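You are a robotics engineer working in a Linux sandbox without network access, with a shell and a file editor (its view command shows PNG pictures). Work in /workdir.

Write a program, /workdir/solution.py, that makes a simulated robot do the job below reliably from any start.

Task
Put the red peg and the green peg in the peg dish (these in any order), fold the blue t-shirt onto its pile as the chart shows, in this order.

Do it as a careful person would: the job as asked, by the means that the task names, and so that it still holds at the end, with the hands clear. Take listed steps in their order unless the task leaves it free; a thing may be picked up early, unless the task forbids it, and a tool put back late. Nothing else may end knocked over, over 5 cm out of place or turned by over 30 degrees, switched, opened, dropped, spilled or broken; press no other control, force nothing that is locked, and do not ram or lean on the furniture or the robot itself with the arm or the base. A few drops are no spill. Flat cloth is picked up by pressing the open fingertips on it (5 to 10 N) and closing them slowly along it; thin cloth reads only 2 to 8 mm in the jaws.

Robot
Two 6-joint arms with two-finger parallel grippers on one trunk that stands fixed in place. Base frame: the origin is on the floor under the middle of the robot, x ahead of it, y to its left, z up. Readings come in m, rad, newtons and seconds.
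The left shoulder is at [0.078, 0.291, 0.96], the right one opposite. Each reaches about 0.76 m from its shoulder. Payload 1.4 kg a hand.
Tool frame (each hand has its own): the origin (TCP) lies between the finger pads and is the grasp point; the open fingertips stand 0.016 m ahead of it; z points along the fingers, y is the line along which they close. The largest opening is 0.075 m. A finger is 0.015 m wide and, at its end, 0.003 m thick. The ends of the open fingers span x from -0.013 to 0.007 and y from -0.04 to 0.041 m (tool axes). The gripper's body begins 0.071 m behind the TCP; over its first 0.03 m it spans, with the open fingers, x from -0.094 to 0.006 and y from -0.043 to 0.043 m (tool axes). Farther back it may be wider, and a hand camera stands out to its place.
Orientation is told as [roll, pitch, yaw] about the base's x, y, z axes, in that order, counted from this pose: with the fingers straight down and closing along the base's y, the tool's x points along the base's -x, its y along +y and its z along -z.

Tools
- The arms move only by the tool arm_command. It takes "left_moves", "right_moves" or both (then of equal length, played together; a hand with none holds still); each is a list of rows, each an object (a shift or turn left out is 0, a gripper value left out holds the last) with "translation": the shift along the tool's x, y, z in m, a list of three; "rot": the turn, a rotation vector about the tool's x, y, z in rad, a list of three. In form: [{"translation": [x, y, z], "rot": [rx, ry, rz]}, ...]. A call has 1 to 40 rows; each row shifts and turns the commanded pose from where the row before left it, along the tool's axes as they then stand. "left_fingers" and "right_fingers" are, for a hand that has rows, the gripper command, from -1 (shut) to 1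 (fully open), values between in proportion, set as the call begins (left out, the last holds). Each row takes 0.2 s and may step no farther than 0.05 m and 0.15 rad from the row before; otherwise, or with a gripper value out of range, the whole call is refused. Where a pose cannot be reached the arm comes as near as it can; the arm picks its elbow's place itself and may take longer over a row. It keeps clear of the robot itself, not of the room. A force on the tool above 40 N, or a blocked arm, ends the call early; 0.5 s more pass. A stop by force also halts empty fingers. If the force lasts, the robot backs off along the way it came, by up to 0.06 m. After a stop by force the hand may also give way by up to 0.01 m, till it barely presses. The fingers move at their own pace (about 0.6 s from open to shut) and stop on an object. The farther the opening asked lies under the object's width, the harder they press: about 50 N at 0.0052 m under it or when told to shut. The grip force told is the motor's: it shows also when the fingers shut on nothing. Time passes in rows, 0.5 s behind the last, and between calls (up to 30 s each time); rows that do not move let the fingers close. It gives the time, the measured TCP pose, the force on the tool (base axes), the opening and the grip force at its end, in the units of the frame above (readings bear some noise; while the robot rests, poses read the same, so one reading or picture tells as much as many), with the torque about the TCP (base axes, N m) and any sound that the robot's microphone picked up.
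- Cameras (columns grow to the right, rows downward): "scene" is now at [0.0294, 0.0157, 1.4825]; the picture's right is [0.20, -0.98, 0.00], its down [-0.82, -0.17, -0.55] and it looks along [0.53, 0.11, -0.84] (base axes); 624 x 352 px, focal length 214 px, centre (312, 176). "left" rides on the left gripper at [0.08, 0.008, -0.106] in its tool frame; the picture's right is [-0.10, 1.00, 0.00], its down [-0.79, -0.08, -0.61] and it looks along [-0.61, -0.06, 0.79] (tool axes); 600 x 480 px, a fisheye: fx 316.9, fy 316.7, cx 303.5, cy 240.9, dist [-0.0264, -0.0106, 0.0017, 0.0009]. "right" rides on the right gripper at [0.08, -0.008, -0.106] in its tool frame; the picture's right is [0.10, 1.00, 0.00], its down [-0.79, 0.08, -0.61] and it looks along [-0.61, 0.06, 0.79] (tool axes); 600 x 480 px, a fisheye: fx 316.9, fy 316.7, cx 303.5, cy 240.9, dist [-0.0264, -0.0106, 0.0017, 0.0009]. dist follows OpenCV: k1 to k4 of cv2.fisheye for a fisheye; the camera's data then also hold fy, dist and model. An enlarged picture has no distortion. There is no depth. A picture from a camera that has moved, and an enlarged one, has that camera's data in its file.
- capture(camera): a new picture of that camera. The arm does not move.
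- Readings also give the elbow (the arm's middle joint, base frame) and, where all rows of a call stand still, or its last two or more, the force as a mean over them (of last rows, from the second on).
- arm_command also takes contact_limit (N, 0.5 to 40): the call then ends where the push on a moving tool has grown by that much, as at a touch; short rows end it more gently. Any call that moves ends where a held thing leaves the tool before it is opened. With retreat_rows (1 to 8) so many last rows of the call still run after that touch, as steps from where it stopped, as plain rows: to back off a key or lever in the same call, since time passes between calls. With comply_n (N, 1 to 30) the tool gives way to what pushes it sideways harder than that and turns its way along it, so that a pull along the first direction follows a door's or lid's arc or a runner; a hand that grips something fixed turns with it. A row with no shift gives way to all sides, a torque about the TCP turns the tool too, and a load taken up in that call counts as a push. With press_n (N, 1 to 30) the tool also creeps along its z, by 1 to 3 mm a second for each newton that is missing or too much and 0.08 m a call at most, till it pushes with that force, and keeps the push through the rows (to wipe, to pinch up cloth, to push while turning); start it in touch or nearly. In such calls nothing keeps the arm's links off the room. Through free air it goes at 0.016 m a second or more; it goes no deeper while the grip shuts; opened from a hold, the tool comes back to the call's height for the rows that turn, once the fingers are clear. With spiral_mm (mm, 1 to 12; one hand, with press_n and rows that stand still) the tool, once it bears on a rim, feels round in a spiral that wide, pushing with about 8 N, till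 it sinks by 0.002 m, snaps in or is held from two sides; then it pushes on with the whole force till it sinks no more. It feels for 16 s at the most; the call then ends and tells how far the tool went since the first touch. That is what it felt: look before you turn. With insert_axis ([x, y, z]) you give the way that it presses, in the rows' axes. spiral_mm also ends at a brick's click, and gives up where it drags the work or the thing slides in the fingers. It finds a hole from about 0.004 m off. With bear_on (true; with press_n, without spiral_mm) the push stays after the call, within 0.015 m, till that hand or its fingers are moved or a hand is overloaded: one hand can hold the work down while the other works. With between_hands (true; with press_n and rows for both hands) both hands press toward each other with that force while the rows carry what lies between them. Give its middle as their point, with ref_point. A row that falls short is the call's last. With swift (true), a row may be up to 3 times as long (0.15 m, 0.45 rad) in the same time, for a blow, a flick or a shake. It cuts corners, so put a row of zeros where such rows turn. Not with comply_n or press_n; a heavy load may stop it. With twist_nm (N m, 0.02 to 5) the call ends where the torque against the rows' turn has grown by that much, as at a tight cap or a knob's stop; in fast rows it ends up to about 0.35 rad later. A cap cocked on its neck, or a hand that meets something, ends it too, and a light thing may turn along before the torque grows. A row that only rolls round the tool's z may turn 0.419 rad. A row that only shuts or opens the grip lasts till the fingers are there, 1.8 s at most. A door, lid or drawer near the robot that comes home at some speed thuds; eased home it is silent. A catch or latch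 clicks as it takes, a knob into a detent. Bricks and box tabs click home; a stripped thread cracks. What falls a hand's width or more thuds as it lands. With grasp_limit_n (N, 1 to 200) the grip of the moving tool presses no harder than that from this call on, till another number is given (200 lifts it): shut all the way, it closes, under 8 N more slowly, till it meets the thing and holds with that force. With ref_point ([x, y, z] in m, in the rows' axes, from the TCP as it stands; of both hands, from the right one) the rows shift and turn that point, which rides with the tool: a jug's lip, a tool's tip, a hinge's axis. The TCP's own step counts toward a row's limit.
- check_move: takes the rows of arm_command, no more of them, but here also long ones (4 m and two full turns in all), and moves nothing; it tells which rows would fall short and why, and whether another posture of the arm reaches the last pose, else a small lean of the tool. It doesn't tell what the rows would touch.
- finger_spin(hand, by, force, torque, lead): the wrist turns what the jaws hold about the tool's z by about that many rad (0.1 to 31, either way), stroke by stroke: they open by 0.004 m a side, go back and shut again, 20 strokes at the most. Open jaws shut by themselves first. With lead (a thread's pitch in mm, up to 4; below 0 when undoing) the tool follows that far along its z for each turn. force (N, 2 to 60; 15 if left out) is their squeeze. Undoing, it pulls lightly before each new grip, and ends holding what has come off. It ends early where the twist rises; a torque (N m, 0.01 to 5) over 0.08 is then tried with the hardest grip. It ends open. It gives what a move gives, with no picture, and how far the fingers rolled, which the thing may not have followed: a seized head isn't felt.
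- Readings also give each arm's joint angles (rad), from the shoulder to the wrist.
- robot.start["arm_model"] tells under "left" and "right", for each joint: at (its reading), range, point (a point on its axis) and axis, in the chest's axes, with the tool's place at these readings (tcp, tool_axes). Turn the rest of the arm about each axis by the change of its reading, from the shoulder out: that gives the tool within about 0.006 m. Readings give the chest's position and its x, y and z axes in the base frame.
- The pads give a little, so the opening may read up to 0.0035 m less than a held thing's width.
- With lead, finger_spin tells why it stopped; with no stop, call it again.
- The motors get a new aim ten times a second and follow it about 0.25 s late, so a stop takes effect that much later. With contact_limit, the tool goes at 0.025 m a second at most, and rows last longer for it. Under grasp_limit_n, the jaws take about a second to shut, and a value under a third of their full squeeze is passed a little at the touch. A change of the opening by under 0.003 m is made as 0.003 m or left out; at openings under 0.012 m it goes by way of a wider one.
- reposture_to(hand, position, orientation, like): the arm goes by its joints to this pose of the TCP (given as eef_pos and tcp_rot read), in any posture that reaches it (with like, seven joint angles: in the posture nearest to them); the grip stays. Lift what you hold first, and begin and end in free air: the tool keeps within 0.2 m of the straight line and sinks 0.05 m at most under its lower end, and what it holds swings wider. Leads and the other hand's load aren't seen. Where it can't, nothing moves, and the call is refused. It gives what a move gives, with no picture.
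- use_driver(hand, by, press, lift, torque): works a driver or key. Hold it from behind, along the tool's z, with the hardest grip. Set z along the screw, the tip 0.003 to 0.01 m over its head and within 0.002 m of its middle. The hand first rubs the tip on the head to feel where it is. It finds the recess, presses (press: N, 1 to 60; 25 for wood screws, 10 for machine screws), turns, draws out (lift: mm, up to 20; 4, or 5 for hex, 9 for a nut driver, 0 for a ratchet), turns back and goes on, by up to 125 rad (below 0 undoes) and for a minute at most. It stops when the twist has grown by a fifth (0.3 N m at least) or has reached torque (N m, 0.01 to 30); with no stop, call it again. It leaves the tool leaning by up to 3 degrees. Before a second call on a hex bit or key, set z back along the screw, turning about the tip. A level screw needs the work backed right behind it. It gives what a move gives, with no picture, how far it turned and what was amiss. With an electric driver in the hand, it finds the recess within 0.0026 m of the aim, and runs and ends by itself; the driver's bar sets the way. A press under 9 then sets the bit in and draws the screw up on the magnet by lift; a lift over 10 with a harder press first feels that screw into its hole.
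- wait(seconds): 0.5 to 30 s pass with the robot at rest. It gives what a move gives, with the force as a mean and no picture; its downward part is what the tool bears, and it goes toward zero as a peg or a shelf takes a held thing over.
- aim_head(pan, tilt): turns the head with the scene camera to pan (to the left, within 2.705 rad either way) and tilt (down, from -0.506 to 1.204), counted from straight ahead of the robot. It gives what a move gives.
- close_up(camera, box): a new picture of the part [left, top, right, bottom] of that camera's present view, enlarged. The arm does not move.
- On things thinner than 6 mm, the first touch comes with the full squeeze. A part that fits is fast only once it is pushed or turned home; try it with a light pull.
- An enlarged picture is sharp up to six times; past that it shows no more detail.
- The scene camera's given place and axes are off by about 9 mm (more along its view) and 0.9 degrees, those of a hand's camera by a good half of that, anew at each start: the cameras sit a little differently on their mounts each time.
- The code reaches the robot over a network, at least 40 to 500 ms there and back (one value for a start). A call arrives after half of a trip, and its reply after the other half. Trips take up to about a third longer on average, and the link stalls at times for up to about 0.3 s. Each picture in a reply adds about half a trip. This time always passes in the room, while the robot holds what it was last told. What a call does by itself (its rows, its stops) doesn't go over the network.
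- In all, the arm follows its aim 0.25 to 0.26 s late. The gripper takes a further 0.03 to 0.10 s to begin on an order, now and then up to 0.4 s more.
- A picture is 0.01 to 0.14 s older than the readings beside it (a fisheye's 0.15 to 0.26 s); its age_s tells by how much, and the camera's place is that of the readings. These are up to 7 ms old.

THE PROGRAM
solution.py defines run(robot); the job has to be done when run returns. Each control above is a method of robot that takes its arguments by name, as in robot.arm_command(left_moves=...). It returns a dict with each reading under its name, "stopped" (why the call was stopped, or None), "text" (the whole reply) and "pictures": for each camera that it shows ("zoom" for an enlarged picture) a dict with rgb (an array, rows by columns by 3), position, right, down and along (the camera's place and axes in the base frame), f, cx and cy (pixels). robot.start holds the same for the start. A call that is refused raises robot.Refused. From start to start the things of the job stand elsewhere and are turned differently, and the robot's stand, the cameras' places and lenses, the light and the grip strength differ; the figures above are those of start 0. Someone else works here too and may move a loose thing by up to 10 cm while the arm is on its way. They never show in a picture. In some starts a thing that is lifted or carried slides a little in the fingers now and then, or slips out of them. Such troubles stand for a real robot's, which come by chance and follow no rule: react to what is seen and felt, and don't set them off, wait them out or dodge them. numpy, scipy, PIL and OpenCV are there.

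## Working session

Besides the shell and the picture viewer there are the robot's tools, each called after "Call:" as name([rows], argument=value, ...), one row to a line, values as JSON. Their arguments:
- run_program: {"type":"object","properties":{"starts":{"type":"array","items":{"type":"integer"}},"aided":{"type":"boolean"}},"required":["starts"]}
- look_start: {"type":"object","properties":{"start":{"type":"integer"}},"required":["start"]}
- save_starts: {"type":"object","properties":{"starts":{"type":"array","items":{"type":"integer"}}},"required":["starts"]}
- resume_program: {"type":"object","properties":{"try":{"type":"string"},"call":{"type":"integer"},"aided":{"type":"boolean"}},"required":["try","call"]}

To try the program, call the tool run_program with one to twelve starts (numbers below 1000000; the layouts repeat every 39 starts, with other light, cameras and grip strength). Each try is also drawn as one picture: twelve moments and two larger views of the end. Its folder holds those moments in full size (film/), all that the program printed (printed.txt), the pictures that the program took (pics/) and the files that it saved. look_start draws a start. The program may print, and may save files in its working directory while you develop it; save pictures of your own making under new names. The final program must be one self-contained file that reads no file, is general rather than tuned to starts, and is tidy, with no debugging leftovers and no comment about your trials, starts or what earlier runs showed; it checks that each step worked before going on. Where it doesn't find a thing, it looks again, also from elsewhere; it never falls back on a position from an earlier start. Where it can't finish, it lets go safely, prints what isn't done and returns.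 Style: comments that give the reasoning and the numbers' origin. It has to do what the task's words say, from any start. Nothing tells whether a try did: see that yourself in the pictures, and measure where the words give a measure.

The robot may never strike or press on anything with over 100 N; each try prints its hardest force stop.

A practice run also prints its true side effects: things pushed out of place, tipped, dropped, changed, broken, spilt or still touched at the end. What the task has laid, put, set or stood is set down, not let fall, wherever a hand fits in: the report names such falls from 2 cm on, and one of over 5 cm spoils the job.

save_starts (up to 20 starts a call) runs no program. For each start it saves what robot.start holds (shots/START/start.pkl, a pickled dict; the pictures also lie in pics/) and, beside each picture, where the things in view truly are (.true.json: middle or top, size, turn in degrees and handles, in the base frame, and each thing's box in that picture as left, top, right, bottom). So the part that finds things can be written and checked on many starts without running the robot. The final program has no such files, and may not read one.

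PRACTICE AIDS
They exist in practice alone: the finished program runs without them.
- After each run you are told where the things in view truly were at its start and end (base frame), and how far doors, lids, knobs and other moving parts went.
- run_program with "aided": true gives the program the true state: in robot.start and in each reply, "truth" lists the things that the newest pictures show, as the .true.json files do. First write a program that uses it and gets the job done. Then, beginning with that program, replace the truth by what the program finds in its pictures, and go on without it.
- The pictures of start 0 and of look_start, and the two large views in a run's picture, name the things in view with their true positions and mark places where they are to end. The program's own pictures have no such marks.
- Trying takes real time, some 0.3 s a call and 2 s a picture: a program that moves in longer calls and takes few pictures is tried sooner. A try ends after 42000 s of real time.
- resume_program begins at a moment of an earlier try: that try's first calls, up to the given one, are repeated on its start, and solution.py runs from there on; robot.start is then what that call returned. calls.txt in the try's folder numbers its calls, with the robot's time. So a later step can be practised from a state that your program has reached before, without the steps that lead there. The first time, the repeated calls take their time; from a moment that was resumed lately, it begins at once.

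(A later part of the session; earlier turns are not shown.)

```bash
cd /workdir; cat p/f_pegs.py p/b_kin.py; cat tools/dry.py; cat emu.sh; ls keep | tail -30
```

```text
# ---------------------------------------------------------------- the table and the pegs
PEG_HEIGHT, DISH_FLOOR, DISH_RIM, PILE_TOP = 0.016, TABLE + 0.004, TABLE + 0.03, TABLE + 0.042
# Tilt, lean and further cost of the grips: the second reaches farther, the last two get under the trunk's edge.
PEG_GRIPS = ((0.5, 0.0, 0.0), (0.75, 0.0, 3.0), (0.4, 0.45, 3.0), (0.4, 0.7, 4.0))


class Table:
    """Where things are, as the head camera last saw them with the arms parked."""

    def __init__(self, body):
        self.body = body
        body.park()
        body.robot.aim_head(pan=0.0, tilt=1.0)
        self.depth = self.chart = self.pile = None
        self.survey()

    def survey(self):
        self.body.park()
        view = self.view = self.body.scene()
        cloths, self.dish = find_cloths(view), find_dish(view)
        if not cloths or self.dish is None:
            raise Trouble('the shirt or the dish is not in sight')
        room, things = self.body.room, np.any(cloths + [self.dish], 0)
        if self.depth is None:
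            self.depth = find_front(view, things)
            self.chart = find_chart(view, things, self.depth)
            room.put('chart', self.chart, TABLE + 0.27)
        self.shirt = cloths[0]
        self.pile = hull(cloths[-1]) if len(cloths) > 1 else np.zeros(MAP_SHAPE, bool)
        room.put('pile', self.pile, PILE_TOP)
        room.put('dish', self.dish & ~grown(self.dish, -0.006), DISH_RIM)

    def free_ground(self):
        """Map of the distance to the nearest thing or edge."""
        return np.minimum(distance_to(self.shirt | self.pile | self.dish | self.chart), self.depth)


def find_peg(view, colour, allowed):
    """Middle and direction of the peg of that colour within a map region, or None."""
    mask, vivid, light = view.on_level(TABLE + PEG_HEIGHT / 2, getattr(view, colour), view.vivid, view.light)
    found = parts(grown(grown(mask & allowed, 0.006), -0.006), 0.0003)
    for part in sorted(found, key=lambda part: -np.percentile(vivid[part], 90)):
        middle, size, _ = rectangle(part)
        on_table = np.percentile(light[grown(part, 0.03) & ~part], 75) > np.log(120)
        if size[0] < 0.045 and size[1] < 0.14 and on_table:
            return middle, bearing(np.linalg.eigh(np.cov(MAP_POINTS[part].T))[1][:, 1])
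    return None


def search_peg(body, colour, allowed):
    """Look for a peg with each hand's camera, from the side: they see under the trunk and behind things."""
    for hand, ahead in itertools.product(BOTH, (0.3, 0.45)):
        tip = np.array([ahead, 0.2 * SIDE[hand], TABLE + 0.17])
        with contextlib.suppress(Blocked):
            body.park([1 - hand])
            body.transit({hand: inverse(hand, tip, tool_axes(-1.5 * SIDE[hand], 0.2))})
            if peg := find_peg(body.hand_view(hand), colour, allowed):
                return peg
    return None


def peg_route(room, peg, goals, max_tilt, lean):
    """The least cost, and for it the hand and its grips on a peg and at one of some goals (point, direction, slack).

    Both grips have nearly the same tilt, so that the peg comes down level.
    """
    best = (np.inf, None)
    for hand in BOTH:
        cost, q = grips(room, hand, at_height(peg[0], TABLE), peg[1] + np.pi / 2, 0.25, max_tilt, lean=lean)
        for point, direction, slack in goals if len(q) else []:
            cost_to, q_to = grips(room, hand, point, direction + np.pi / 2, slack, max_tilt)
            tilt, tilt_to = (forward(hand, a)[1][:, 2, 0] for a in (q, q_to))
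            total = cost[:, None] + cost_to + np.where(np.abs(tilt[:, None] - tilt_to) < 0.14, 0, np.inf)
            if total.size and total.min() < best[0]:
                i, j = np.unravel_index(np.argmin(total), total.shape)
                best = (total.min(), (hand, q[i], q_to[j]))
    return best


def peg_goals(table, colour):
    """Places for a peg in the dish, and free spots on the way there for a change of hands."""
    middle, _, turn = rectangle(table.dish)
    other = find_peg(table.view, 'green' if colour == 'red' else 'red', grown(table.dish, -0.01))
    # The pegs lie side by side, 0.022 m to either side of the dish's middle.
    ways = turn + np.pi / 2 * np.arange(4)
    if other is not None:
        ways = [min(other[1] + np.pi * np.arange(2),
                    key=lambda way: across(heading(way)) @ (other[0] - middle))]
    free = MAP_POINTS[(table.free_ground() > 0.06) & (MAP_POINTS[..., 0] > 0.24)][::41]
    spots = free[np.argsort(length(free - [0.3, 0.05]))[:40:4]]
    return ([(at_height(middle + 0.022 * across(heading(way)), DISH_FLOOR), way, 0.5) for way in ways],
            [(at_height(spot, TABLE), 0.0, np.pi / 2) for spot in spots])


def has_peg(body, hand):
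    return 0.008 < body.opening(hand) < 0.024


def set_peg_down(body, hand, place):
    body.press({hand: place}, 4.0)
    body.fingers([hand], 0.032, grasp_limit_n=200)
    body.lead({hand: [place + 0.06 * UP]})


def carry_peg(body, table, colour, peg, detour):
    """One try to bring a peg into the dish, or at the cost of a detour to where the other hand reaches it."""
    in_dish, on_the_way = peg_goals(table, colour)
    # Look from close by, since the peg may have been moved and the head camera is 0.02 m off.
    for _ in range(3):
        spots = [goal for goal in on_the_way if length(goal[0][:2] - peg[0]) > 0.15]
        best = (np.inf,)
        for (tilt, lean, more), direct in itertools.product(PEG_GRIPS, (True, False)):
            if (more := more + detour * (not direct)) < best[0]:
                cost, route = peg_route(body.room, peg, in_dish if direct else spots, tilt, lean)
                best = min(best, (cost + more, route, lean, direct), key=lambda choice: choice[0])
        if best[0] == np.inf:
            raise Trouble(f'the {colour} peg is out of reach')
        _, (hand, grip, goal), lean, direct = best
        above = np.array([0.075 * lean, 0.0, 0.06])             # out from under the trunk
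        body.park([1 - hand])
        body.transit({hand: shifted(hand, grip, above)}, opening=FULL_OPENING)
        planned, peg = peg, find_peg(body.hand_view(hand), colour, length(MAP_POINTS - peg[0]) < 0.15)
        note('peg', colour, planned, 'hand', hand, 'dish', bool(direct), 'seen', peg)  #dev
        if peg is None:
            return
        if length(peg[0] - planned[0]) < 0.025 and abs(wrap(peg[1] - planned[1], np.pi)) < 0.2:
            break
    low = forward(hand, grip)[0] + at_height(peg[0] - planned[0], 0.0)
    with body.room.touching('pile', 'dish'):        # the grip was planned clear of them, as the head sees all three
        body.press({hand: low}, 5.0, opening=0.042)
    body.grasp(hand, 25)
    body.lead({hand: [low + above]}, opening=None if has_peg(body, hand) else 0.042)
    if has_peg(body, hand):
        body.transit({hand: shifted(hand, goal, 0.06 * UP)}, speed=0.24)
    if not has_peg(body, hand):
        return
    low = forward(hand, goal)[0]
    if direct:
        dish = find_dish(body.hand_view(hand))
        note('dish', rectangle(table.dish)[0], dish is not None and rectangle(dish))  #dev
        if dish is not None and rectangle(dish)[1][0] > 0.1:
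            low[:2] += rectangle(dish)[0] - rectangle(table.dish)[0]
            body.room.put('dish', dish & ~grown(dish, -0.006), DISH_RIM)
    set_peg_down(body, hand, low)


def put_pegs(body, table):
    tried = set()
    for _ in range(10):
        reach = (table.depth > 0) & (length(MAP_POINTS) < 0.9) & ~table.chart & ~table.pile
        pegs = {colour: find_peg(table.view, colour, reach) or search_peg(body, colour, reach) for colour in ('red', 'green')}
        loose = [colour for colour, peg in pegs.items()
                 if peg is None or sample(distance_to(table.dish), peg[0]) > -0.008]
        if not loose:
            return body.park()
        found = [colour for colour in loose if pegs[colour]]
        if not found:
            raise Trouble(f'the {loose[0]} peg is not in sight')
        with contextlib.suppress(Blocked):
            # A change of hands is better than a grip at full stretch, but one change is enough.
            carry_peg(body, table, found[0], pegs[found[0]], 100 if found[0] in tried else 2.5)
        tried.add(found[0])
        for hand in BOTH:
            if has_peg(body, hand):
                free = MAP_POINTS[(table.free_ground() > 0.06) & (MAP_POINTS[..., 0] > 0.28)]
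                set_peg_down(body, hand, at_height(free[np.argmin(length(free - body.tip(hand)[:2]))], TABLE))
        table.survey()
    raise Trouble('the pegs are not in the dish')


# ---------------------------------------------------------------- kinematics
# The lengths and ranges are those of robot.start["arm_model"], in closed form: a waist,
# three parallel pitch joints, a sideways lean and a roll whose axis misses the fingers.
# All places of a hand in this program are those of its tip, the middle between the fingertips.
SIDE = np.array([1.0, -1.0])
WAIST = np.array([[0.06, 0.3, 0.96], [0.06, -0.3, 0.96]])
SHOULDER, UPPER_ARM, FOREARM, WRIST, ELBOW_ZERO = 0.02, 0.264, 0.2523, 0.0739, 0.2401
TIP = 0.016                                                    # fingertips ahead of the TCP
WRIST_TO_TIP = np.array([0.044, 0.0, 0.1664 + TIP])
# The ranges less 0.06 rad for corrections; the elbow also stays 0.3 rad short of straight.
JOINT_MIN = np.array([-2.52, -1.47, ELBOW_ZERO + 0.3, -1.47, 0.1, -2.0])
JOINT_MAX = np.array([2.95, 2.0, 2.99, 1.47, 3.04, 2.0])
STIFFNESS = np.array([80.0, 80.0, 80.0, 10.0, 10.0, 10.0])    # N m/rad, torque over lag
DOWN = np.diag([-1.0, 1.0, -1.0])                              # tool axes at roll = pitch = yaw = 0
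FULL_OPENING = 0.075
# Balls that cover an arm: a place, the radius toward the room (below zero if it does not count
# there), and that toward the other arm, which also covers what check_move keeps apart.
# First fingers, body, wrist and hand camera, as x, y, z in tool axes.
TOOL_BALLS = np.array(
    [[0, 0, 0, 0.014, 0.022], [-0.008, 0, -0.025, 0.025, 0.031], [-0.025, 0, -0.05, 0.035, 0.032]]
    + [[x, side * y, z, *radii] for side in SIDE for x, y, z, *radii in (
        [-0.078, 0.028, -0.085, 0.022, 0.022], [-0.044, 0.028, -0.085, 0.022, 0.022],
        [-0.01, 0.028, -0.085, 0.022, 0.022], [-0.114, 0.075, -0.073, -0.03, -0.008])]
    + [[-0.044, 0, -0.125, 0.034, 0.034], [-0.044, 0, -0.166, 0.038, 0.038],
       [0.08, 0, -0.106, 0.018, 0.022], [0.035, 0, -0.12, 0.018, 0.018]]) - [0, 0, TIP, 0, 0]
# Then the wrist's motor and the forearm, along and across their links.
WRIST_BALLS = np.array([[-0.023, -0.083, -0.03, 0.028], [0.027, -0.076, -0.03, 0.028]])
FOREARM_BALLS = np.array([[0, 0, 0.04, 0.052], [0.063, 0, 0.04, 0.042], [0.126, 0, 0.04, 0.036],
                          [0.189, 0, 0.04, 0.036], [0.252, 0, 0.04, 0.049], [0.041, -0.063, -0.03, 0.069]])
RADII, ARM_RADII = np.vstack([balls[:, -2:] for balls in (TOOL_BALLS, WRIST_BALLS, FOREARM_BALLS)]).T


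def forward(hand, q):
    """Tip, tool axes and ball centres for joint angles; hand may be an array of hands."""
    side = SIDE[hand][..., None]
    waist, shoulder, elbow, pitch, lean, roll = np.moveaxis(q, -1, 0)[..., None]
    out = at_height(heading(-(side * waist)[..., 0]), 0.0)

    def link(angle):
        return np.sin(angle) * out + np.cos(angle) * UP

    pitch, lean, roll = shoulder + elbow + pitch, side * (lean - np.pi / 2), -side * roll
    first = WAIST[hand] + SHOULDER * out + UPPER_ARM * link(shoulder)
    forearm = [link(shoulder + elbow - ELBOW_ZERO + turn) for turn in (0, np.pi / 2)]
    ahead, aside, back = link(pitch), at_height(across(out), 0.0), link(pitch + np.pi / 2)
    z = np.cos(lean) * ahead + np.sin(lean) * aside
    y = np.cos(lean) * aside - np.sin(lean) * ahead
    axes = np.stack([np.cos(roll) * back + np.sin(roll) * y,
                     np.cos(roll) * y - np.sin(roll) * back, z], -1)
    wrist = first + FOREARM * forearm[0] + WRIST * ahead
    tip = wrist + axes @ WRIST_TO_TIP
    balls = np.concatenate([tip[..., None, :] + TOOL_BALLS[:, :3] @ np.swapaxes(axes, -1, -2),
                            wrist[..., None, :] + WRIST_BALLS[:, :2] @ np.stack([z, back], -2),
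                            first[..., None, :] + FOREARM_BALLS[:, :2] @ np.stack(forearm, -2)], -2)
    return tip, axes, balls


def inverse(hand, tip, axes):
    """Joint angles for tool poses; a pose beyond reach gives a straight elbow."""
    side, wrist = SIDE[hand], tip - axes @ WRIST_TO_TIP - WAIST[hand]
    azimuth, x, z = bearing(wrist), axes[..., 0], axes[..., 2]
    out = at_height(heading(azimuth), 0.0)
    pitch = wrap(np.arctan2(np.sum(z * out, -1), z[..., 2]) - 2.0) + 2.0
    lean = np.arcsin(np.clip(np.sum(z * np.cross(UP, out), -1), -1, 1))
    back = np.cos(pitch)[..., None] * out - np.sin(pitch)[..., None] * UP
    roll = np.arctan2(np.sum(x * np.cross(z, back), -1), np.sum(x * back, -1))
    far = length(wrist[..., :2]) - SHOULDER - WRIST * np.sin(pitch)
    high = wrist[..., 2] - WRIST * np.cos(pitch)
    bend = np.arccos(np.clip((far ** 2 + high ** 2 - UPPER_ARM ** 2 - FOREARM ** 2)
                             / (2 * UPPER_ARM * FOREARM), -1, 1))
    shoulder = np.arctan2(far, high) - np.arctan2(FOREARM * np.sin(bend),
                                                  UPPER_ARM + FOREARM * np.cos(bend))
    elbow = bend + ELBOW_ZERO
    return np.stack([-side * azimuth, shoulder, elbow, pitch - shoulder - elbow,
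                     np.pi / 2 + side * lean, -side * roll], -1)


def tool_axes(yaw, tilt):
    """Fingers down, closing across the direction yaw, their tips tilted toward it."""
    yaw, tilt = np.broadcast_arrays(yaw, tilt)
    toward = at_height(heading(yaw), 0.0)
    y = np.cross(UP, toward)
    z = np.sin(tilt)[..., None] * toward - np.cos(tilt)[..., None] * UP
    return np.stack([np.cross(y, z), y, z], -1)


def turned(axes, angle):
    return Rotation.from_rotvec(angle * UP).as_matrix() @ axes


def leaned(axes, lean):
    """Tool axes turned so that the wrist moves toward a level vector, by its length in rad."""
    return Rotation.from_rotvec(at_height(across(lean), 0.0)).as_matrix() @ axes


def pressing(hand, q, force):
    """The joint command that makes the soft arm at q push straight down with that force."""
    probes = forward(hand, q + 1e-4 * np.vstack([np.zeros(6), np.eye(6)]))[0][:, 2]
    return q - force * (probes[1:] - probes[0]) / 1e-4 / STIFFNESS


# kinematics only: the folding steps on ideal cloth maps
import sys,pickle,types; sys.path.insert(0,'/workdir/tools'); import prog, numpy as np
G={}; prog.use(G,'y'); globals().update({k:v for k,v in G.items() if not k.startswith('__')})
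LOG=[]
def note(*a): LOG.append(a)
for k in ('look','tell','peek','slabs','on_pile'): G[k]=lambda *a,**k:None
G['note']=note; G['seen_shift']=lambda *a:np.zeros(2)
LAY=pickle.load(open('/workdir/sim/layouts.pkl','rb'))
class Dry(Body):
    def __init__(s):
        s.room=Room(); s.aim=PARK.copy(); s.offsets=([np.zeros(2)],[np.zeros(2)]); s.pinched=[DOWN,DOWN]; s.w=[0.075,0.075]; s.paths=[]; s.reading={'stopped':None}
    def pose(s,h): return forward(h,s.aim[h])[:2]
    def joints(s): return s.aim.copy()
    def opening(s,h): return s.w[h] or 0.004
    def force(s,h): return np.array([0,0,6.0])
    def play(s,path,hands,speed=0,opening=None,**o):
        s.paths.append(np.array(path)); 
        for h in hands: s.aim[h]=path[-1][h]
        return True
    def fingers(s,hands,opening,**o):
        for h in hands: s.w[h]=opening
    def press(s,targets,force,opening=None):
        s.lead({h:p+np.outer([0.025,0.012,0],UP) for h,p in targets.items()})
    def slide(s,paths,*a):
        for h,p in paths.items(): s.aim[h]=p[-1]
        return {h:np.zeros(3) for h in paths}
    def hand_view(s,h): return None
    def scene(s,r=None): return None
def rect(m,a,size): return polygon(placed(CORNERS*size,np.array(m[:2],float),a))
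class DBox(Box):
    def locate(s):
        s.map=s.cover=rect(s.middle,s.angle,s.size); s.body.room.put(s.name,s.map,s.top)
    def drag(s,cost):
        s.middle,s.angle=s.best_pose(cost); note('drag',s.middle,np.degrees(s.angle),float(cost(s.middle,s.angle))); s.locate()
    def push(s,cost,free): s.drag(cost)
def world(n):
    L=LAY[n]; b=Dry(); t=types.SimpleNamespace(); a,d=L['front']; t.depth=MAP_POINTS@heading(a)-d; c=L['chart']
    t.chart=rect(np.array(c[:2])+0.05*heading(c[2]),c[2],np.array([0.12,0.42])); b.room.put('chart',t.chart,TABLE+0.27)
    t.dish=rect(L['dish'],L['dish'][2],DISH_SIZE); G['Box']=DBox
    G['find_pile']=lambda b,t:DBox(b,'pile',None,PILE_SIZE,PILE_TOP,np.array(L['pile'][:2]),wrap(L['pile'][2]+np.pi/2))
    st=Stage(b,t); st.view=types.SimpleNamespace(blue=0,light=0,on_level=lambda *a:(np.ones(MAP_SHAPE,bool),np.zeros(MAP_SHAPE))); st.shirt=lambda h=0:st.cloth; st.cloth=np.zeros(MAP_SHAPE,bool); st.clear(); return b,st
def shape(st,hem_hand,skew,pts,shift=0.0):
    out=heading(bearing(st.out)+skew); up=-SIDE[hem_hand]*across(out); o=st.at(shift+0.015,min(0.03,np.sqrt(0.56**2-(st.middle[0]-0.135)**2)-0.48)*SIDE[hem_hand])-0.197*up
    o=o+st.out*np.clip(sample(distance_to(st.table.chart),o+0.245*out+0.3*up)-0.05,-0.027,0)
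    return polygon([o+a*out+b*up for a,b in pts])
HALF=[tuple(p) for p in PATTERN]+[(0,0.40),(-0.052,0.423),(-0.099,0.40),(-0.099,0)]
STRIP=[(0.08,0),(0.08,0.40),(0.052,0.423),(0,0.40),(-0.052,0.423),(-0.099,0.40),(-0.099,0)]
PACK=[(0.085,0.205),(0.085,0.42),(-0.1,0.42),(-0.1,0.205)]
def step(b,f):
    LOG.clear(); b.aim=PARK.copy()
    b.refusal=''
    try: f(); r=''
    except Trouble as e: r=str(e)
    fl=[a[1] for a in LOG if 'fault' in a[0]]
    gp=[a[1] for a in LOG if a[0]=='pair gap']; hv=[(round(a[4]),round(a[6],2)) for a in LOG if a[0]=='hover']
    mg=min((arm_gaps(*np.moveaxis(forward(BOTH,p)[2],1,0)).min() for p in b.paths),default=0); b.last=list(b.paths); b.paths.clear()
    return ' '.join(f'{1000*x:.0f}' if x>0.009 else '.' for x in fl)+' gap '+' '.join(f'{1000*x:.0f}' for x in gp)+f' min {1000*mg:.0f} '+str(hv[-2:])+r
def run(n,hem,skew,which='tfhp'):
    skew=skew*SIDE[hem]
    b,st=world(n); G['hanging']=lambda *a:(0.3,0.3,True); out=[]
    lie=Lie(shape(st,hem,skew,HALF),st)
    if 't' in which: out.append(step(b,lambda:turn_over(b,st,lie)))
    st.cloth=lie.cloth
    if 'f' in which: out.append(step(b,lambda:fold_far_side(b,st)))
    st.cloth=shape(st,hem,skew,STRIP)
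    if 'h' in which: out.append(step(b,lambda:fold_hem_up(b,st,lie)))
    st.cloth=shape(st,hem,skew,PACK)
    def drawn(body,start,goal,*a):
        r=draw(body,start,goal,*a); st.cloth=rect(goal[0],goal[1],np.array([0.215,0.19])); return r
    G['draw']=drawn
    if 'r' in which: out.append(step(b,lambda:turn_round(b,st,lie.up))); out.append(str([np.round(a[-1],2).tolist() for a in LOG if a[0] in('drag hand','package')][:2]))
    if 'p' in which: out.append(step(b,lambda:put_on_pile(b,st))); out.append(str([np.round(np.hstack([x for x in a[1:] if not isinstance(x,str)]),2).tolist() for a in LOG if a[0] in('drag','shapes')]))
    run.last=b
    return f'{n} x {st.middle[0]:.2f} y {st.middle[1]:.2f} a {bearing(st.out):.1f} hem {hem} skew {skew}: '+' | '.join(out)
if __name__=='__main__':
    from multiprocessing import Pool
    jobs=[(int(n),h,s,sys.argv[1]) for n in sys.argv[3:] for h in (0,1) for s in eval(sys.argv[2])]
    for r in Pool(2).starmap(run,jobs): print(r)
#!/bin/bash
# two at a time
cd /workdir; export OMP_NUM_THREADS=1 OPENBLAS_NUM_THREADS=1; cp solution.py /tmp/sol_$$.py; export SOL=/tmp/sol_$$.py
printf '%s\n' "$@" | xargs -P2 -n1 python sim/emu.py 2>&1
039_start105
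039_start110
039_start112
039_start78
039_start79
039_start80
039_start81
039_start84
039_start85
039_start90
039_start94
039_start96
040_start117
040_start118
040_start120
040_start122
040_start123
040_start126
040_start127
040_start130
040_start131
040_start134
040_start138
040_start149
```

```bash
cd /workdir; cp -r p /tmp/p_040b; cat tools/fits.py; cat /tmp/lies.py; cat /tmp/sub.py; cat tools/dev.py; python /tmp/flow.py keep/040_start*
```

```text
# fits.py out start:t0:t1 ... : lies with the fitted pattern
import sys,re; sys.path.insert(0,'/workdir/tools')
from turns import *
import glob
W,H,S=336,270,570; tiles=[]
def px(p): return (int(W/2-p[1]*S),int(H-(p[0]-0.2)*S))
def stage_of(d):
    m=re.search(r'# stage \[(.*?)\] (\S+)',open(d+'/log.txt').read()); o=heading(float(m.group(2)))
    return types.SimpleNamespace(out=o,along=across(o),hem_hand=None,middle=np.array(m.group(1).split(),float))
def lie_of(d,it):
    v=View(load(it['f'])); st=stage_of(d); st.view=v
    c=max(parts(cloth_map(v,TABLE+0.003),0.006),key=lambda c:area(c&(length(MAP_POINTS-st.middle-0.05*st.out)<0.2)))
    return Lie(c,st)
if __name__=='__main__':
  for a in sys.argv[2:]:
    s,t0,t1=a.split(':'); d=sorted(glob.glob(f'/workdir/keep/*start{s}'))[-1]; its=[i for i in items(d) if float(t0)<=i['t']<=float(t1) and i['tag'] in ('lie','strip')]
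    for k,it in enumerate(its):
        if k+1<len(its) and its[k+1]['t']==it['t']: continue
        im=top(it,W,H,S); m=re.search(r"own_corners': (\[\[.*?\]\])",it['true'])
        for k,c in enumerate(eval(m.group(1)) if m else []): cv2.circle(im,px(c),4,(0,255,0) if k<2 else (255,0,255),2)
        txt=''
        if it['tag']=='lie':
            l=lie_of(d,it); cv2.polylines(im,[np.array([px(l.at(*p)) for p in np.vstack([[0,0],PATTERN,[0,0.4],[0,0]])])],False,(0,255,255),1); txt=re.search(r'folds (\[.*\])',it['more']).group(1)
        for c,w in (((0,0,0),3),((0,255,255),1)): cv2.putText(im,f"{s}:{it['t']:.0f} {txt}",(2,14),0,0.5,c,w)
        tiles.append(im)
  prog.sheet(tiles,4,sys.argv[1],1); print(len(tiles))
import sys; sys.path.insert(0,'/workdir/tools')
from fits import *
import turns
for d in sys.argv[1:]:
    its=[i for i in items(d) if i['tag']=='lie']; out=[]
    for k,it in enumerate(its):
        if k+1<len(its) and its[k+1]['t']==it['t']: continue
        l=lie_of(d,it); ch=np.sum(sample(l.cloth.astype(float), l.at(0.082, np.arange(-0.1, 0.5, CELL)[:, None]))) * CELL
        old=re.search(r'(sideways|hem far|mess)',it['more']).group(1)
        if old=='sideways': out.append(f"{it['t']:.0f}:{'S' if l.sideways else 'x'}{ch:.2f}{'U' if l.face_up else 'D'}{'*' if l.flat else ''}")
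        else: out.append('|')
    print(d[-8:],' '.join(out))
def sub(f,a,b,n=1):
    f='/workdir/'+f
    s=open(f).read(); assert a in s,(f,a); open(f,'w').write(s.replace(a,b) if n==0 else s.replace(a,b,n))
# ---- development only
import time as _time, builtins as _b, pickle as _pk, traceback as _tb
np.set_printoptions(precision=3, suppress=True, linewidth=220)
_log = open('log.txt', 'w')
_T0 = _time.time(); CAP = 55; import os as _os, re as _re; START = int(_re.findall(r'\d+', _os.getcwd())[-1])
def note(*a): _b.print('   #', *[round(float(x), 4) if isinstance(x, (float, np.floating)) else x for x in a], file=_log, flush=True)
def dump(name, img): cv2.imwrite(name + '.png', img)
class Spy:
    def __init__(s, r): s.r = r; s.start = r.start; s.Refused = r.Refused; s.n = 0; s.body = None; s.truth = r.start.get('truth'); s.cpu = _time.process_time()
    def __getattr__(s, name):
        def call(**kw):
            if _time.time() - _T0 > CAP * 60: raise TimeoutError('dev cap')
            t = _time.time(); cpu = _time.process_time() - s.cpu; r = getattr(s.r, name)(**kw); s.n += 1; s.truth = r.get('truth', s.truth)
            hs = [h for h in HANDS if h + '_moves' in kw and h + '_eef_pos' in r]
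            msg = f"{s.n:3d} t={r.get('t')} cpu {cpu:.1f} real {_time.time() - t:.0f} {name} " + ' '.join(f'{k}={len(v) if "moves" in k else round(v, 2) if isinstance(v, float) else v}' for k, v in kw.items())
            for h in hs: msg += f"\n      {h[0]} p={np.array(r[h + '_eef_pos'])} F={r[h + '_contact_force']} w={r[h + '_gripper_width']}"
            for l in r['text'].split('\n'):
                if l and not l.startswith(('t:', 'chest', 'head', 'left_', 'right_', 'left joints allow', 'right joints allow', 'stops so far')) and name not in ('capture', 'close_up'): msg += '\n      !! ' + l[:600]
            _b.print(msg, file=_log, flush=True); s.cpu = _time.process_time(); return r
        return call
def true(body, name='blue t-shirt'):
    return next((t for t in body.robot.truth or [] if t['name'] == name and 'centre' in t), None)
_send0 = Body._send
def _send1(s, path, hands, opening, **o):
    ok = _send0(s, path, hands, opening, **o)
    note('lag mm', *[((s.pose(h)[0] - forward(h, s.aim[h])[0]) * 1000).round(0) for h in hands], 'mrad', *[((s.aim[h] - s.joints()[h]) * 1000).round(0) for h in hands]); return ok
Body._send = _send1
_run = run
def run(robot):
    try: main(Spy(robot))
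    except Exception: note(_tb.format_exc())
def look(body, tag):
    p = np.array([body.tip(h) for h in BOTH if np.abs(body.aim[h] - PARK[h]).max() > 0.2]); m = p.mean(0)
    c = body.wide.pixels(m - UP * max(m[2] - TABLE - 0.04, 0) / 2 + [0.04, 0, 0]); r = np.array([110, 62]) * (1.4 if m[2] > 1.05 else 1.0)
    body.robot.close_up(camera='scene', box=np.clip([c - r, c + r], 0, [624, 352]).astype(int).ravel().tolist()); tell(body, tag)
def tell(body, tag):
    t = true(body); note('TRUE', tag, t and {k: t.get(k) for k in ('own_corners', 'neck', 'lies_open', 'top_z', 'size', 'centre', 'yaw')}, 'tips', body.tip(0), body.tip(1))
PEEK = False
def peek(body, hands):
    if PEEK:
        for h in hands: body.robot.capture(camera=HANDS[h])
def resumed(robot):
    robot.start = dict(robot.start); robot.start['pictures'] = {h: robot.capture(camera=h)['pictures'][h] for h in HANDS}
    return Body(robot)
def slabs(body): note('TRUE', [(t['name'][:6], t['centre'], t.get('yaw', t.get('turn_deg'))) for t in body.robot.truth or [] if t['name'] in ('folded blue t-shirt', 'peg dish') and 'centre' in t])
117 stage@63 (-,47) (35,38) DIAG NEIG (34,37) SIDE 
   129[mess a97 c36 DOWN 186,59] (-,28) re(-,24) re(-,55) (46,46) DIAG NEIG (43,34) END !the cloth is out of reach! (32,-) (28,32) SIDE 
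   239[hem  a104 c33 DOWN 202,105] (36,38) END (37,37) SIDE 
   282[mess a92 c34 DOWN 160,58] (40,-) (38,40) DIAG NEIG (34,37) SIDE 
   341[mess a87 c32 DOWN 207,79] (-,25) re(-,31) (34,25) SIDE 
   383[mess a88 c35 DOWN 177,43] (-,25) re(-,43) (34,41) DIAG NEIG end 430.2
118 stage@52 (43,-) (40,40) DIAG NEIG (37,37) END (34,31) SIDE 
   172[mess a86 c31 UP 73,88] (-,25) re(-,25) re(-,31) (31,31) DIAG NEIG (28,43) DIAG NEIG (25,40) re(37,40) SIDE 
   282[mess a64 c34 DOWN 121,-5] (40,-) (37,25) re(37,34) DIAG NEIG (40,31) SIDE 
   353[side a97 c37 DOWN 135,28] (34,34) 
   376[side a117 c40 UP 127,134] (37,37) 
   398[side a99 c41 DOWN 88,69] (31,31) 
   420[side a120 c41 UP 146,113] (43,37) 
   443[side a96 c41 DOWN 92,59] (40,-) end 461.1
120 stage@48 (-,52) (38,41) SIDE 
   114[hem  a94 c32 DOWN 198,73] (25,31) re(36,31) END (38,31) SIDE 
   170[side a95 c36 UP 105,84] (38,40) 
   192[side a94 c40 DOWN 79,63] (40,38) 
   213[side a113 c40 UP 123,110 *] (29,31) re(38,31) 
   240[side a98 c41 DOWN 79,72] (40,38) 
   261[side a119 c40 UP 142,116] (56,-) (45,43) DIAG NEIG (27,34) re(29,34) re(22,34) SIDE 
   334[mess a72 c32 UP 169,30] (38,-) (34,56) DIAG NEIG (25,45) re(22,45) re(110,45) SIDE 
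   407[mess a73 c32 UP 135,11] (61,-) (49,50) DIAG NEIG (32,41) end 451.3
122 stage@48 (22,-) re(33,-) (30,22) re(30,33) DIAG NEIG (33,26) SIDE 
   137[side a107 c38 DOWN 137,69] (33,26) re(33,22) re(33,26) 
   171[side a105 c36 UP 188,68] (41,26) re(37,33) 
   200[mess a88 c39 DOWN 153,27] (-,26) re(-,37) (44,33) DIAG NEIG (37,41) SIDE 
   269[hem  a100 c31 UP 167,147] (30,41) END (33,33) SIDE 
   322[side a104 c37 UP 115,110] (37,22) re(37,26) re(33,30) 
   356[mess a100 c39 DOWN 164,58] (33,-) (30,37) DIAG NEIG (37,33) SIDE 
   418[side a102 c39 DOWN 80,95 *] (33,33) 
   440[side a106 c40 UP 86,93 *] (37,37) end 449.7
123 stage@73 (25,-) re(31,-) (29,41) DIAG NEIG (36,34) END (34,34) SIDE 
   170[mess a106 c34 UP 100,150] (-,40) (68,38) DIAG NEIG (49,29) re(49,36) DIAG NEIG (40,34) END (29,29) re(29,47) SIDE 
   292[mess a107 c30 UP 243,100] (56,-) (49,40) DIAG NEIG (23,38) re(38,38) DIAG 
   360[mess a44 c33 DOWN -101,12] (49,-) (40,31) DIAG 
   399[side a81 c37 UP 75,24] (40,31) end 410.7
126 stage@44 (44,-) (36,34) DIAG NEIG (18,31) re(23,31) re(31,31) END (31,39) SIDE 
   166[mess a90 c30 UP 46,164] (-,34) (31,34) DIAG NEIG (31,39) SIDE 
   224[mess a103 c31 UP 43,179] (39,-) (36,29) re(36,34) SIDE 
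   264[hem  a103 c36 DOWN 186,60] (42,31) END (39,29) SIDE 
   308[side a105 c40 DOWN 97,97 *] (36,29) re(36,34) 
   333[side a110 c41 UP 98,100 *] (34,39) 
   352[side a110 c41 DOWN 92,106 *] 
   352[side a110 c41 DOWN 92,106 *] (39,29) re(34,34) FAR BOX (23,47) re(26,47) re(34,47) BOX (49,21) re(49,26) re(49,44) on pile: pil on pile: pil end 515.4
127 stage@42 (47,-) (41,41) DIAG NEIG (27,39) re(37,39) END (36,37) SIDE 
   146[side a87 c38 DOWN 79,31] (55,25) re(45,27) re(45,29) 
   175[mess a99 c34 DOWN 84,130] (-,33) (39,33) DIAG NEIG (36,21) re(36,20) re(36,18) DIAG NEIG (47,18) END (35,37) SIDE 
   279[side a80 c36 DOWN 146,21] (40,42) 
   298[mess a87 c31 UP 79,183] (40,-) (33,27) re(33,41) DIAG NEIG (25,27) re(21,27) re(25,27) SIDE 
   368[mess a80 c29 UP 102,57] (40,-) (30,44) DIAG NEIG (24,42) re(30,42) SIDE end 417.7
130 stage@65 (59,-) (46,55) DIAG NEIG (42,42) SIDE 
   141[mess a96 c35 UP 211,51] (-,29) re(-,33) (44,29) DIAG NEIG (40,26) re(40,24) re(40,24) SIDE 
   220[side a92 c38 DOWN 135,39] (31,51) re(31,57) re(31,35) 
   252[side a102 c38 UP 75,121] (31,31) 
   272[side a90 c39 DOWN 113,26] (35,35) 
   293[side a106 c38 UP 138,110] (40,37) 
   314[side a96 c39 DOWN 95,88 *] 
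   314[side a96 c39 DOWN 95,88 *] (26,37) re(44,37) FAR BOX (33,24) re(33,40) (44,-) (35,46) DIAG 
   406[mess a43 c29 DOWN -10,-46] (33,-) (33,59) DIAG NEIG (48,44) DIAG NEIG !the cloth is out of reach! on pile: pil end 485.2
131 stage@44 (41,-) (38,51) SIDE 
   99[hem  a92 c36 UP 188,25] (38,27) re(38,24) re(38,27) END (38,24) SIDE 
   154[side a99 c40 DOWN 118,50] (38,41) 
   173[side a123 c41 UP 141,115] (30,30) 
   193[side a107 c42 DOWN 86,102 *] 
   193[side a107 c42 DOWN 86,102 *] (38,30) FAR BOX (30,38) BOX (49,14) re(49,19) re(49,43) on pile: pil on pile: pil end 313.2
134 stage@68 (-,38) (49,38) SIDE 
   120[mess a89 c35 DOWN 166,43] (38,-) (34,42) SIDE 
   158[mess a109 c35 DOWN 201,82] (38,-) (34,53) SIDE 
   199[hem  a102 c36 DOWN 199,64] (19,34) re(34,34) END (38,30) SIDE 
   254[side a106 c38 UP 198,68] (46,46) re(42,42) 
   282[side a98 c39 DOWN 50,175] (46,34) 
   302[side a103 c41 UP 78,82] (38,19) re(38,23) re(38,23) 
   335[side a104 c36 DOWN 157,53] (34,23) re(34,27) re(34,30) 
   369[side a95 c36 UP 77,194] (38,-) (34,30) DIAG NEIG (49,27) SIDE 
   432[mess a64 c18 UP 202,71] (61,-) (53,42) DIAG end 462.4
138 stage@48 (27,-) re(55,-) (47,35) DIAG NEIG (35,31) DIAG NEIG (31,35) END (39,35) END (35,35) 
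   183[mess a57 c33 DOWN 39,215] (-,55) (47,39) DIAG NEIG (39,27) re(39,27) re(39,23) SIDE 
   246[mess a66 c39 DOWN -10,108] (27,-) re(31,-) (27,35) DIAG NEIG (59,31) DIAG NEIG (47,23) re(47,31) DIAG NEIG (55,27) SIDE 
   354[mess a50 c30 DOWN -13,-6] (-,39) (43,39) end 374.7
149 PEGS FAILED  stage@192 (-,41) (156,37) DIAG NEIG (37,41) SIDE 
   256[mess a80 c34 DOWN 211,55] (-,41) (153,37) SIDE 
   296[hem  a110 c36 UP 245,97] (156,37) END (167,37) SIDE 
   343[side a103 c40 UP 113,98] (122,34) 
   363[side a103 c40 DOWN 110,64] (163,34) 
   384[side a123 c40 UP 142,127] (37,34) 
   404[side a106 c41 DOWN 101,89 *] 
   404[side a107 c41 DOWN 101,90 *] (44,34) FAR BOX !the cloth is out of reach! BOX !the cloth is out of reach! (133,-) (41,37) DIAG NEIG (119,31) DIAG NEIG (37,27) re(37,51) DIAG NEIG (75,37) END (34,34) 
   559[mess a58 c34 UP 72,-5] on pile: pil end 559.4
```

```bash
cd /workdir; cat tools/hangs.py; python tools/hangs.py keep/040_start* keep/039_start* 2>&1 | cut -c1-200 | head -150
```

```text
# every hang with what the hands truly hold
import sys,re,glob; sys.path.insert(0,'/workdir/tools')
from turns import *
import pickle
def stage_of(d):
    m=re.search(r'# stage \[(.*?)\] (\S+)',open(d+'/log.txt').read()); o=heading(float(m.group(2)))
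    return types.SimpleNamespace(out=o,along=across(o),middle=np.array(m.group(1).split(),float))
rows=[]
for d in sys.argv[1:]:
    L=open(d+'/log.txt').read().split('\n'); t=0; pics=sorted(glob.glob(d+'/pics/*scene.png')); k=-1
    n0=sum('capture camera=scene' in l for l in L)
    off=len(pics)-n0
    for i,l in enumerate(L):
        m=re.match(r' *\d+ t=([\d.]+)',l)
        if m: t=float(m.group(1))
        if 'capture camera=scene' in l: k+=1
        if l.startswith('   # ROUND') and 'neighbour' not in l:
            tr=L[i-1]; m=re.search(r"own_corners': (\[\[.*?\]\]).*tips \[(.*?)\] \[(.*?)\]",tr)
            if not m: continue
            C=np.array(eval(m.group(1))); tips=np.array([m.group(j).split() for j in (2,3)],float)
            st=stage_of(d); view=View(load(pics[k+off]))
            line = np.linspace(tips[0] + at_height(0.06 * st.along, 0.0), tips[1] - at_height(0.06 * st.along, 0.0), 100)
            drops = np.arange(0.03, tips[0, 2] - TABLE + 0.03, 0.004); pixels = view.pixels(line - drops[:, None, None] * UP)
            columns, r = np.moveaxis(np.clip(pixels, 0, np.array(view.blue.shape[::-1]) - 1).astype(int), -1, 0)
            B=view.blue[r,columns]; lab=cv2.connectedComponents(cv2.dilate((B|view.sun[r,columns]).astype(np.uint8),np.ones((3,3))))[1]; B=B&(lab==np.bincount(lab[B]).argmax())
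            low=np.max(B*drops[:,None],0)
            D=length(C[None]-tips[:,None]); lab=''.join(('Hh'+'Cc')[j] if D[h,j]<0.075 else '?' for h,j in enumerate(D.argmin(1)))
            deepest='HhCc'[np.argmin(C[:,2])]
            rows.append(dict(d=d[-3:],t=t,lab=lab,dist=D.min(1),low=low,spread=length(tips[0]-tips[1]),old=l.split()[2],newer=int(l.split()[4]),deep=deepest,C=C,tips=tips))
pickle.dump(rows,open('/tmp/hangs.pkl','wb'))
def kind(r):
    a=r['lab']; s=''.join(sorted(a))
    return {'Hh':'END','Cc':'CUFFS','CH':'SAME','ch':'SAME','Ch':'DIAG','Hc':'DIAG'}.get(s,'H?' if 'H' in s.upper() else 'C?' if 'C' in s.upper() else '??')
if __name__=='__main__':
  for r in sorted(rows,key=lambda r:(kind(r),r['spread'])):
    p=np.percentile(r['low'],[35,50,62,85,98]); print(f"{kind(r):5s} {r['d']}:{r['t']:3.0f} {r['lab']} n{r['newer']} {r['old'][:4]} sp{r['spread']*100:3.0f} p",(p*100).round().astype(int),'at',int(np.argsort(r['low'])[-8:].mean()),r['deep'],(r['dist']*100).round().astype(int))
??    130:455 ?? n0 diag sp 21 p [17 19 20 22 23] at 11 h [14 10]
??    149:502 ?? n1 diag sp 22 p [14 16 17 21 24] at 3 c [19 17]
??    117:271 ?? n0 side sp 28 p [27 28 32 35 38] at 21 c [15  8]
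??    117:119 ?? n1 side sp 29 p [20 23 24 31 34] at 78 H [22 15]
??    130:394 ?? n1 diag sp 30 p [ 0  6  8 12 15] at 50 h [18  8]
??    117:165 ?? n0 diag sp 34 p [15 17 20 28 31] at 47 C [15  8]
??    112:255 ?? n1 diag sp 44 p [12 17 20 26 29] at 35 C [10 14]
??    t84:408 ?? n1 diag sp 45 p [ 6 10 14 18 21] at 48 c [ 9 10]
C?    127:249 C? n0 end sp 25 p [38 39 39 41 41] at 60 H [ 6 16]
C?    t96:414 ?C n1 end sp 25 p [18 39 40 42 43] at 34 H [12  7]
C?    t85:278 ?c n1 end sp 26 p [27 30 30 35 37] at 43 h [18  5]
C?    149:525 c? n0 end sp 26 p [18 34 37 43 45] at 56 h [ 2 16]
C?    138:295 C? n0 diag sp 27 p [10 14 21 34 39] at 12 h [ 2 20]
C?    t94:397 c? n1 end sp 27 p [13 33 38 39 43] at 41 h [ 5 10]
C?    138:132 ?c n1 end sp 30 p [32 35 36 38 45] at 29 h [10  1]
C?    123:252 c? n0 end sp 30 p [34 35 36 36 39] at 83 h [ 3 13]
C?    t85:303 ?c n0 side sp 30 p [21 27 29 34 35] at 46 C [9 7]
C?    112:279 C? n0 end sp 31 p [35 38 39 40 46] at 71 H [ 4 14]
C?    117:186 ?C n1 end sp 31 p [ 2 31 38 40 46] at 45 H [12  2]
C?    t80:336 c? n0 side sp 32 p [12 25 30 39 44] at 70 C [2 8]
C?    t84:431 c? n0 side sp 33 p [34 37 37 37 38] at 58 h [ 2 11]
C?    117:373 C? n0 side sp 38 p [15 26 29 31 33] at 41 h [ 2 12]
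C?    117:307 c? n1 diag sp 38 p [20 22 26 32 34] at 47 C [ 7 11]
C?    117:329 C? n0 side sp 40 p [19 25 33 37 38] at 63 c [3 9]
C?    134:146 ?c n1 side sp 42 p [18 26 30 36 39] at 28 C [9 5]
CUFFS 122:256 Cc n1 side sp 37 p [11 36 36 37 37] at 32 H [7 2]
CUFFS 117:229 cC n1 side sp 39 p [18 35 35 37 38] at 29 H [5 2]
CUFFS 131: 89 cC n1 side sp 40 p [15 28 29 30 32] at 24 H [2 1]
CUFFS 134:108 Cc n0 side sp 43 p [ 9 27 27 30 32] at 68 H [1 3]
CUFFS t80: 90 Cc n0 diag sp 44 p [ 7 10 12 19 22] at 54 H [3 1]
CUFFS 149:221 Cc n0 diag sp 44 p [ 6 11 14 19 22] at 50 H [1 1]
CUFFS 126:254 cC n1 side sp 44 p [ 6 24 26 27 29] at 62 h [3 2]
CUFFS 105: 91 Cc n0 side sp 45 p [ 3 27 27 28 29] at 37 h [2 1]
CUFFS 120:102 Cc n0 side sp 45 p [ 7 33 33 33 34] at 44 h [1 3]
CUFFS 134:185 Cc n1 side sp 45 p [ 4 29 30 31 32] at 51 h [1 3]
CUFFS t80:374 cC n0 diag sp 46 p [ 5 22 29 31 32] at 39 H [3 1]
CUFFS t94:102 Cc n0 side sp 46 p [ 4 29 30 31 31] at 35 h [2 2]
CUFFS t90:117 Cc n0 side sp 46 p [ 0 28 28 29 29] at 75 h [2 2]
CUFFS t80:234 Cc n0 diag sp 46 p [ 0 21 30 31 33] at 31 h [3 2]
CUFFS 149:284 Cc n0 side sp 48 p [ 4 25 31 31 31] at 47 H [3 1]
DIAG  138:323 Ch n1 diag sp 27 p [ 6 11 16 29 33] at 7 c [4 5]
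DIAG  118:238 hC n1 diag sp 29 p [ 9 16 21 37 42] at 86 c [1 1]
DIAG  138:152 Hc n0 end sp 32 p [24 31 37 41 44] at 54 C [5 3]
DIAG  t79:229 cH n0 side sp 32 p [27 28 31 39 41] at 43 C [2 2]
DIAG  t80:257 Ch n1 side sp 32 p [24 25 27 41 49] at 47 c [3 3]
DIAG  123:279 cH n1 side sp 33 p [22 32 33 40 42] at 37 C [3 2]
DIAG  t84:189 hC n1 side sp 35 p [20 25 27 28 29] at 41 c [2 6]
DIAG  112:303 Ch n1 side sp 36 p [21 21 30 38 41] at 49 c [4 7]
DIAG  126:213 hC n1 side sp 36 p [12 25 28 34 39] at 40 c [2 1]
DIAG  127:270 Ch n1 side sp 37 p [19 27 28 32 34] at 39 c [7 4]
DIAG  123:387 cH n1 diag sp 38 p [ 8 11 13 17 18] at 28 C [2 7]
END   118:134 hH n0 end sp 22 p [35 40 41 43 46] at 79 C [1 2]
END   126:133 hH n0 end sp 26 p [28 32 35 37 40] at 64 C [5 2]
END   127:115 hH n0 end sp 26 p [40 41 41 43 46] at 69 c [3 1]
END   112:125 hH n0 end sp 26 p [39 39 41 41 43] at 49 C [2 3]
END   126:276 Hh n1 end sp 27 p [41 42 43 43 43] at 71 C [2 1]
END   t84:168 hH n0 end sp 27 p [29 37 37 39 41] at 49 C [2 1]
END   123:136 hH n0 end sp 27 p [38 39 39 40 41] at 41 C [1 3]
END   t81:130 hH n0 end sp 28 p [27 38 39 41 43] at 59 C [2 1]
END   t94:127 hH n1 end sp 28 p [41 43 43 44 45] at 72 C [2 3]
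END   120:134 hH n1 end sp 28 p [40 40 41 41 43] at 58 c [3 3]
END   t84:456 Hh n1 end sp 29 p [42 43 44 46 46] at 61 c [2 3]
END   122:284 hH n1 end sp 29 p [39 40 40 41 43] at 35 C [1 2]
END   134:418 hH n0 side sp 29 p [14 21 26 39 42] at 15 C [1 3]
END   t90:144 hH n1 end sp 29 p [39 40 40 41 43] at 34 c [4 3]
END   131:122 Hh n1 end sp 30 p [38 38 39 40 41] at 51 c [2 5]
END   105:217 hH n0 end sp 30 p [40 41 42 43 44] at 49 C [3 1]
END   134:218 hH n1 end sp 30 p [40 41 41 42 42] at 52 c [3 2]
END   105:112 hH n1 end sp 30 p [39 40 41 41 41] at 35 c [5 3]
END   149:309 hH n1 end sp 30 p [42 43 43 43 44] at 55 c [1 2]
H?    149:472 ?h n0 diag sp 20 p [15 15 17 29 34] at 4 C [20  1]
H?    118:269 ?H n0 side sp 23 p [18 20 21 31 33] at 85 h [21  1]
H?    117:250 ?h n1 end sp 26 p [35 35 36 37 37] at 35 c [8 6]
H?    126:154 h? n1 side sp 31 p [17 26 28 34 37] at 54 c [5 8]
H?    138:343 ?h n0 side sp 32 p [16 23 25 27 29] at 70 C [10  3]
H?    130:208 H? n1 side sp 33 p [28 29 30 33 35] at 84 C [ 5 15]
H?    123:157 h? n1 side sp 34 p [26 29 30 34 36] at 49 c [ 1 10]
H?    105:357 h? n1 side sp 35 p [18 27 28 32 36] at 68 c [ 3 11]
H?    120:394 ?H n0 side sp 35 p [14 26 28 29 34] at 25 C [15  3]
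H?    130:106 ?h n1 diag sp 35 p [ 9 10 11 18 21] at 32 c [13  3]
H?    127:357 ?H n0 side sp 35 p [23 27 28 31 35] at 23 C [10  2]
H?    t90:166 ?H n0 side sp 36 p [29 30 31 35 40] at 19 C [8 4]
H?    t94:419 h? n0 side sp 36 p [29 30 30 34 37] at 79 c [ 2 10]
H?    134:241 ?H n0 side sp 36 p [28 31 33 37 41] at 19 C [9 1]
H?    149:330 ?H n0 side sp 36 p [29 29 29 35 39] at 16 C [10  2]
H?    138:236 H? n1 side sp 37 p [18 21 24 34 40] at 72 C [ 3 11]
H?    t81:151 h? n1 side sp 37 p [27 30 31 32 35] at 74 c [ 2 11]
H?    t84:330 h? n1 side sp 37 p [13 26 28 35 38] at 69 c [1 9]
H?    120:322 ?H n0 side sp 37 p [20 27 29 32 35] at 19 C [15  2]
H?    122:124 ?h n0 side sp 37 p [25 27 27 33 36] at 20 c [12  5]
H?    123:227 h? n1 diag sp 37 p [ 5 12 15 29 34] at 61 c [ 4 12]
H?    t80:136 ?H n0 side sp 37 p [27 27 28 32 36] at 30 C [15  3]
H?    126:296 ?h n0 side sp 37 p [22 27 27 28 33] at 23 c [14  1]
H?    127:228 H? n1 diag sp 37 p [10 15 20 36 41] at 76 C [ 2 15]
H?    122:307 ?H n0 side sp 37 p [28 28 28 34 38] at 20 C [11  2]
H?    t84:146 ?H n1 diag sp 37 p [14 16 18 21 25] at 60 h [18  3]
H?    105:132 ?H n0 side sp 37 p [28 29 30 34 38] at 17 C [9 2]
H?    118:159 h? n1 side sp 37 p [15 26 28 32 35] at 68 c [ 2 11]
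H?    120:157 ?H n0 side sp 37 p [27 30 31 33 37] at 21 C [11  3]
H?    t79:333 ?H n0 side sp 38 p [27 27 27 31 33] at 20 C [13  2]
H?    126:100 ?H n1 diag sp 38 p [11 13 15 21 26] at 60 h [16  2]
H?    t96:391 ?H n0 diag sp 38 p [ 6 11 16 26 39] at 18 C [12  1]
H?    127:415 ?H n0 side sp 38 p [29 30 31 34 37] at 14 C [14  3]
H?    131:143 ?h n0 side sp 38 p [21 25 27 29 32] at 75 H [20  4]
H?    t96:146 ?h n0 side sp 38 p [27 28 30 35 39] at 21 c [10  4]
H?    122:407 ?h n0 side sp 38 p [28 29 29 31 35] at 22 c [10  1]
H?    105:237 h? n1 side sp 38 p [26 29 29 31 33] at 54 c [ 4 13]
H?    t79:141 ?H n1 diag sp 38 p [12 14 16 17 19] at 39 c [15  4]
H?    138:110 ?h n0 diag sp 39 p [10 19 26 36 39] at 24 c [12  3]
H?    t90:318 ?H n0 side sp 39 p [26 27 28 32 34] at 19 C [14  3]
H?    130:434 h? n1 diag sp 39 p [11 17 18 23 27] at 34 H [ 3 10]
H?    t94:149 ?H n0 side sp 39 p [22 24 26 29 32] at 38 C [17  3]
H?    t85:252 ?h n0 diag sp 39 p [13 22 24 27 28] at 55 c [16  1]
H?    123:111 ?H n1 diag sp 39 p [ 9 14 16 20 23] at 60 h [17  3]
H?    118:111 ?H n1 diag sp 39 p [11 14 15 20 23] at 66 h [15  3]
H?    112:149 h? n1 side sp 39 p [22 25 28 32 33] at 42 c [ 2 13]
H?    127:135 h? n1 side sp 40 p [21 25 27 31 35] at 22 c [ 3 21]
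H?    t96:259 ?H n0 side sp 40 p [27 28 28 33 37] at 21 C [12  3]
H?    t90:405 ?h n0 side sp 40 p [28 29 29 34 37] at 22 c [11  3]
H?    118:341 ?h n0 side sp 40 p [22 24 24 26 30] at 21 c [17  3]
H?    112:101 ?H n1 diag sp 41 p [ 8 14 15 19 23] at 62 h [14  3]
H?    117: 99 ?h n0 diag sp 42 p [16 17 17 21 22] at 27 c [17  6]
H?    127: 89 ?H n1 diag sp 43 p [13 15 17 22 27] at 57 h [14  3]
H?    t81:108 ?H n1 diag sp 44 p [15 18 19 21 22] at 34 h [21  2]
H?    t79:268 ?H n1 diag sp 45 p [ 8 13 14 16 18] at 45 c [20  3]
H?    t85:111 ?h n1 diag sp 45 p [ 6  8  9 15 19] at 31 c [22  4]
H?    149:450 ?h n1 diag sp 45 p [ 9 11 13 17 21] at 40 C [14  1]
H?    138:274 h? n1 diag sp 45 p [15 18 20 23 24] at 39 H [ 4 20]
H?    t85:179 ?h n0 diag sp 45 p [ 9 13 15 19 20] at 60 H [17  1]
H?    t79:204 ?H n1 diag sp 46 p [ 6 13 17 21 24] at 52 c [11  2]
H?    134:396 ?H n1 diag sp 46 p [11 17 19 24 28] at 55 c [8 5]
H?    105:198 ?H n1 diag sp 48 p [ 9 15 17 23 27] at 59 h [14  2]
SAME  149:244 CH n1 side sp 33 p [23 32 35 38 38] at 58 c [1 2]
SAME  123:348 CH n0 diag sp 38 p [ 6  9 10 15 16] at 12 c [4 3]
SAME  130:128 ch n0 side sp 40 p [15 27 32 36 38] at 70 C [2 5]
SAME  134:459 CH n1 diag sp 41 p [10 14 17 21 23] at 51 c [7 5]
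SAME  138: 91 ch n1 diag sp 42 p [10 16 25 29 31] at 61 C [3 3]
SAME  123:199 hc n0 diag sp 42 p [ 7 13 19 24 25] at 41 C [4 3]
SAME  123:319 CH n1 diag sp 43 p [ 8 14 20 26 29] at 57 c [4 3]
SAME  105:338 hc n0 diag sp 43 p [11 20 25 28 29] at 31 C [3 2]
SAME  t94:376 ch n0 diag sp 43 p [ 7 14 19 26 27] at 60 C [6 1]
SAME  122:102 ch n1 diag sp 44 p [ 8 19 20 26 28] at 62 C [4 5]
SAME  122:232 CH n0 diag sp 44 p [ 8 12 16 23 25] at 52 c [7 5]
SAME  t84:308 hc n0 diag sp 45 p [ 9 15 23 29 31] at 32 C [1 3]
SAME  105:460 HC n1 diag sp 45 p [ 8 12 14 19 23] at 42 c [6 5]
SAME  130:173 HC n0 diag sp 45 p [ 8 13 19 21 22] at 29 c [4 2]
SAME  120:360 CH n1 diag sp 45 p [ 6 18 22 27 28] at 69 c [3 3]
SAME  t96:126 ch n1 diag sp 45 p [ 7 21 24 25 25] at 56 C [2 3]
SAME  t80:314 CH n1 diag sp 45 p [ 7 19 24 25 25] at 69 c [2 6]
SAME  126:190 hc n0 diag sp 45 p [ 8 13 20 25 26] at 37 C [2 4]
```

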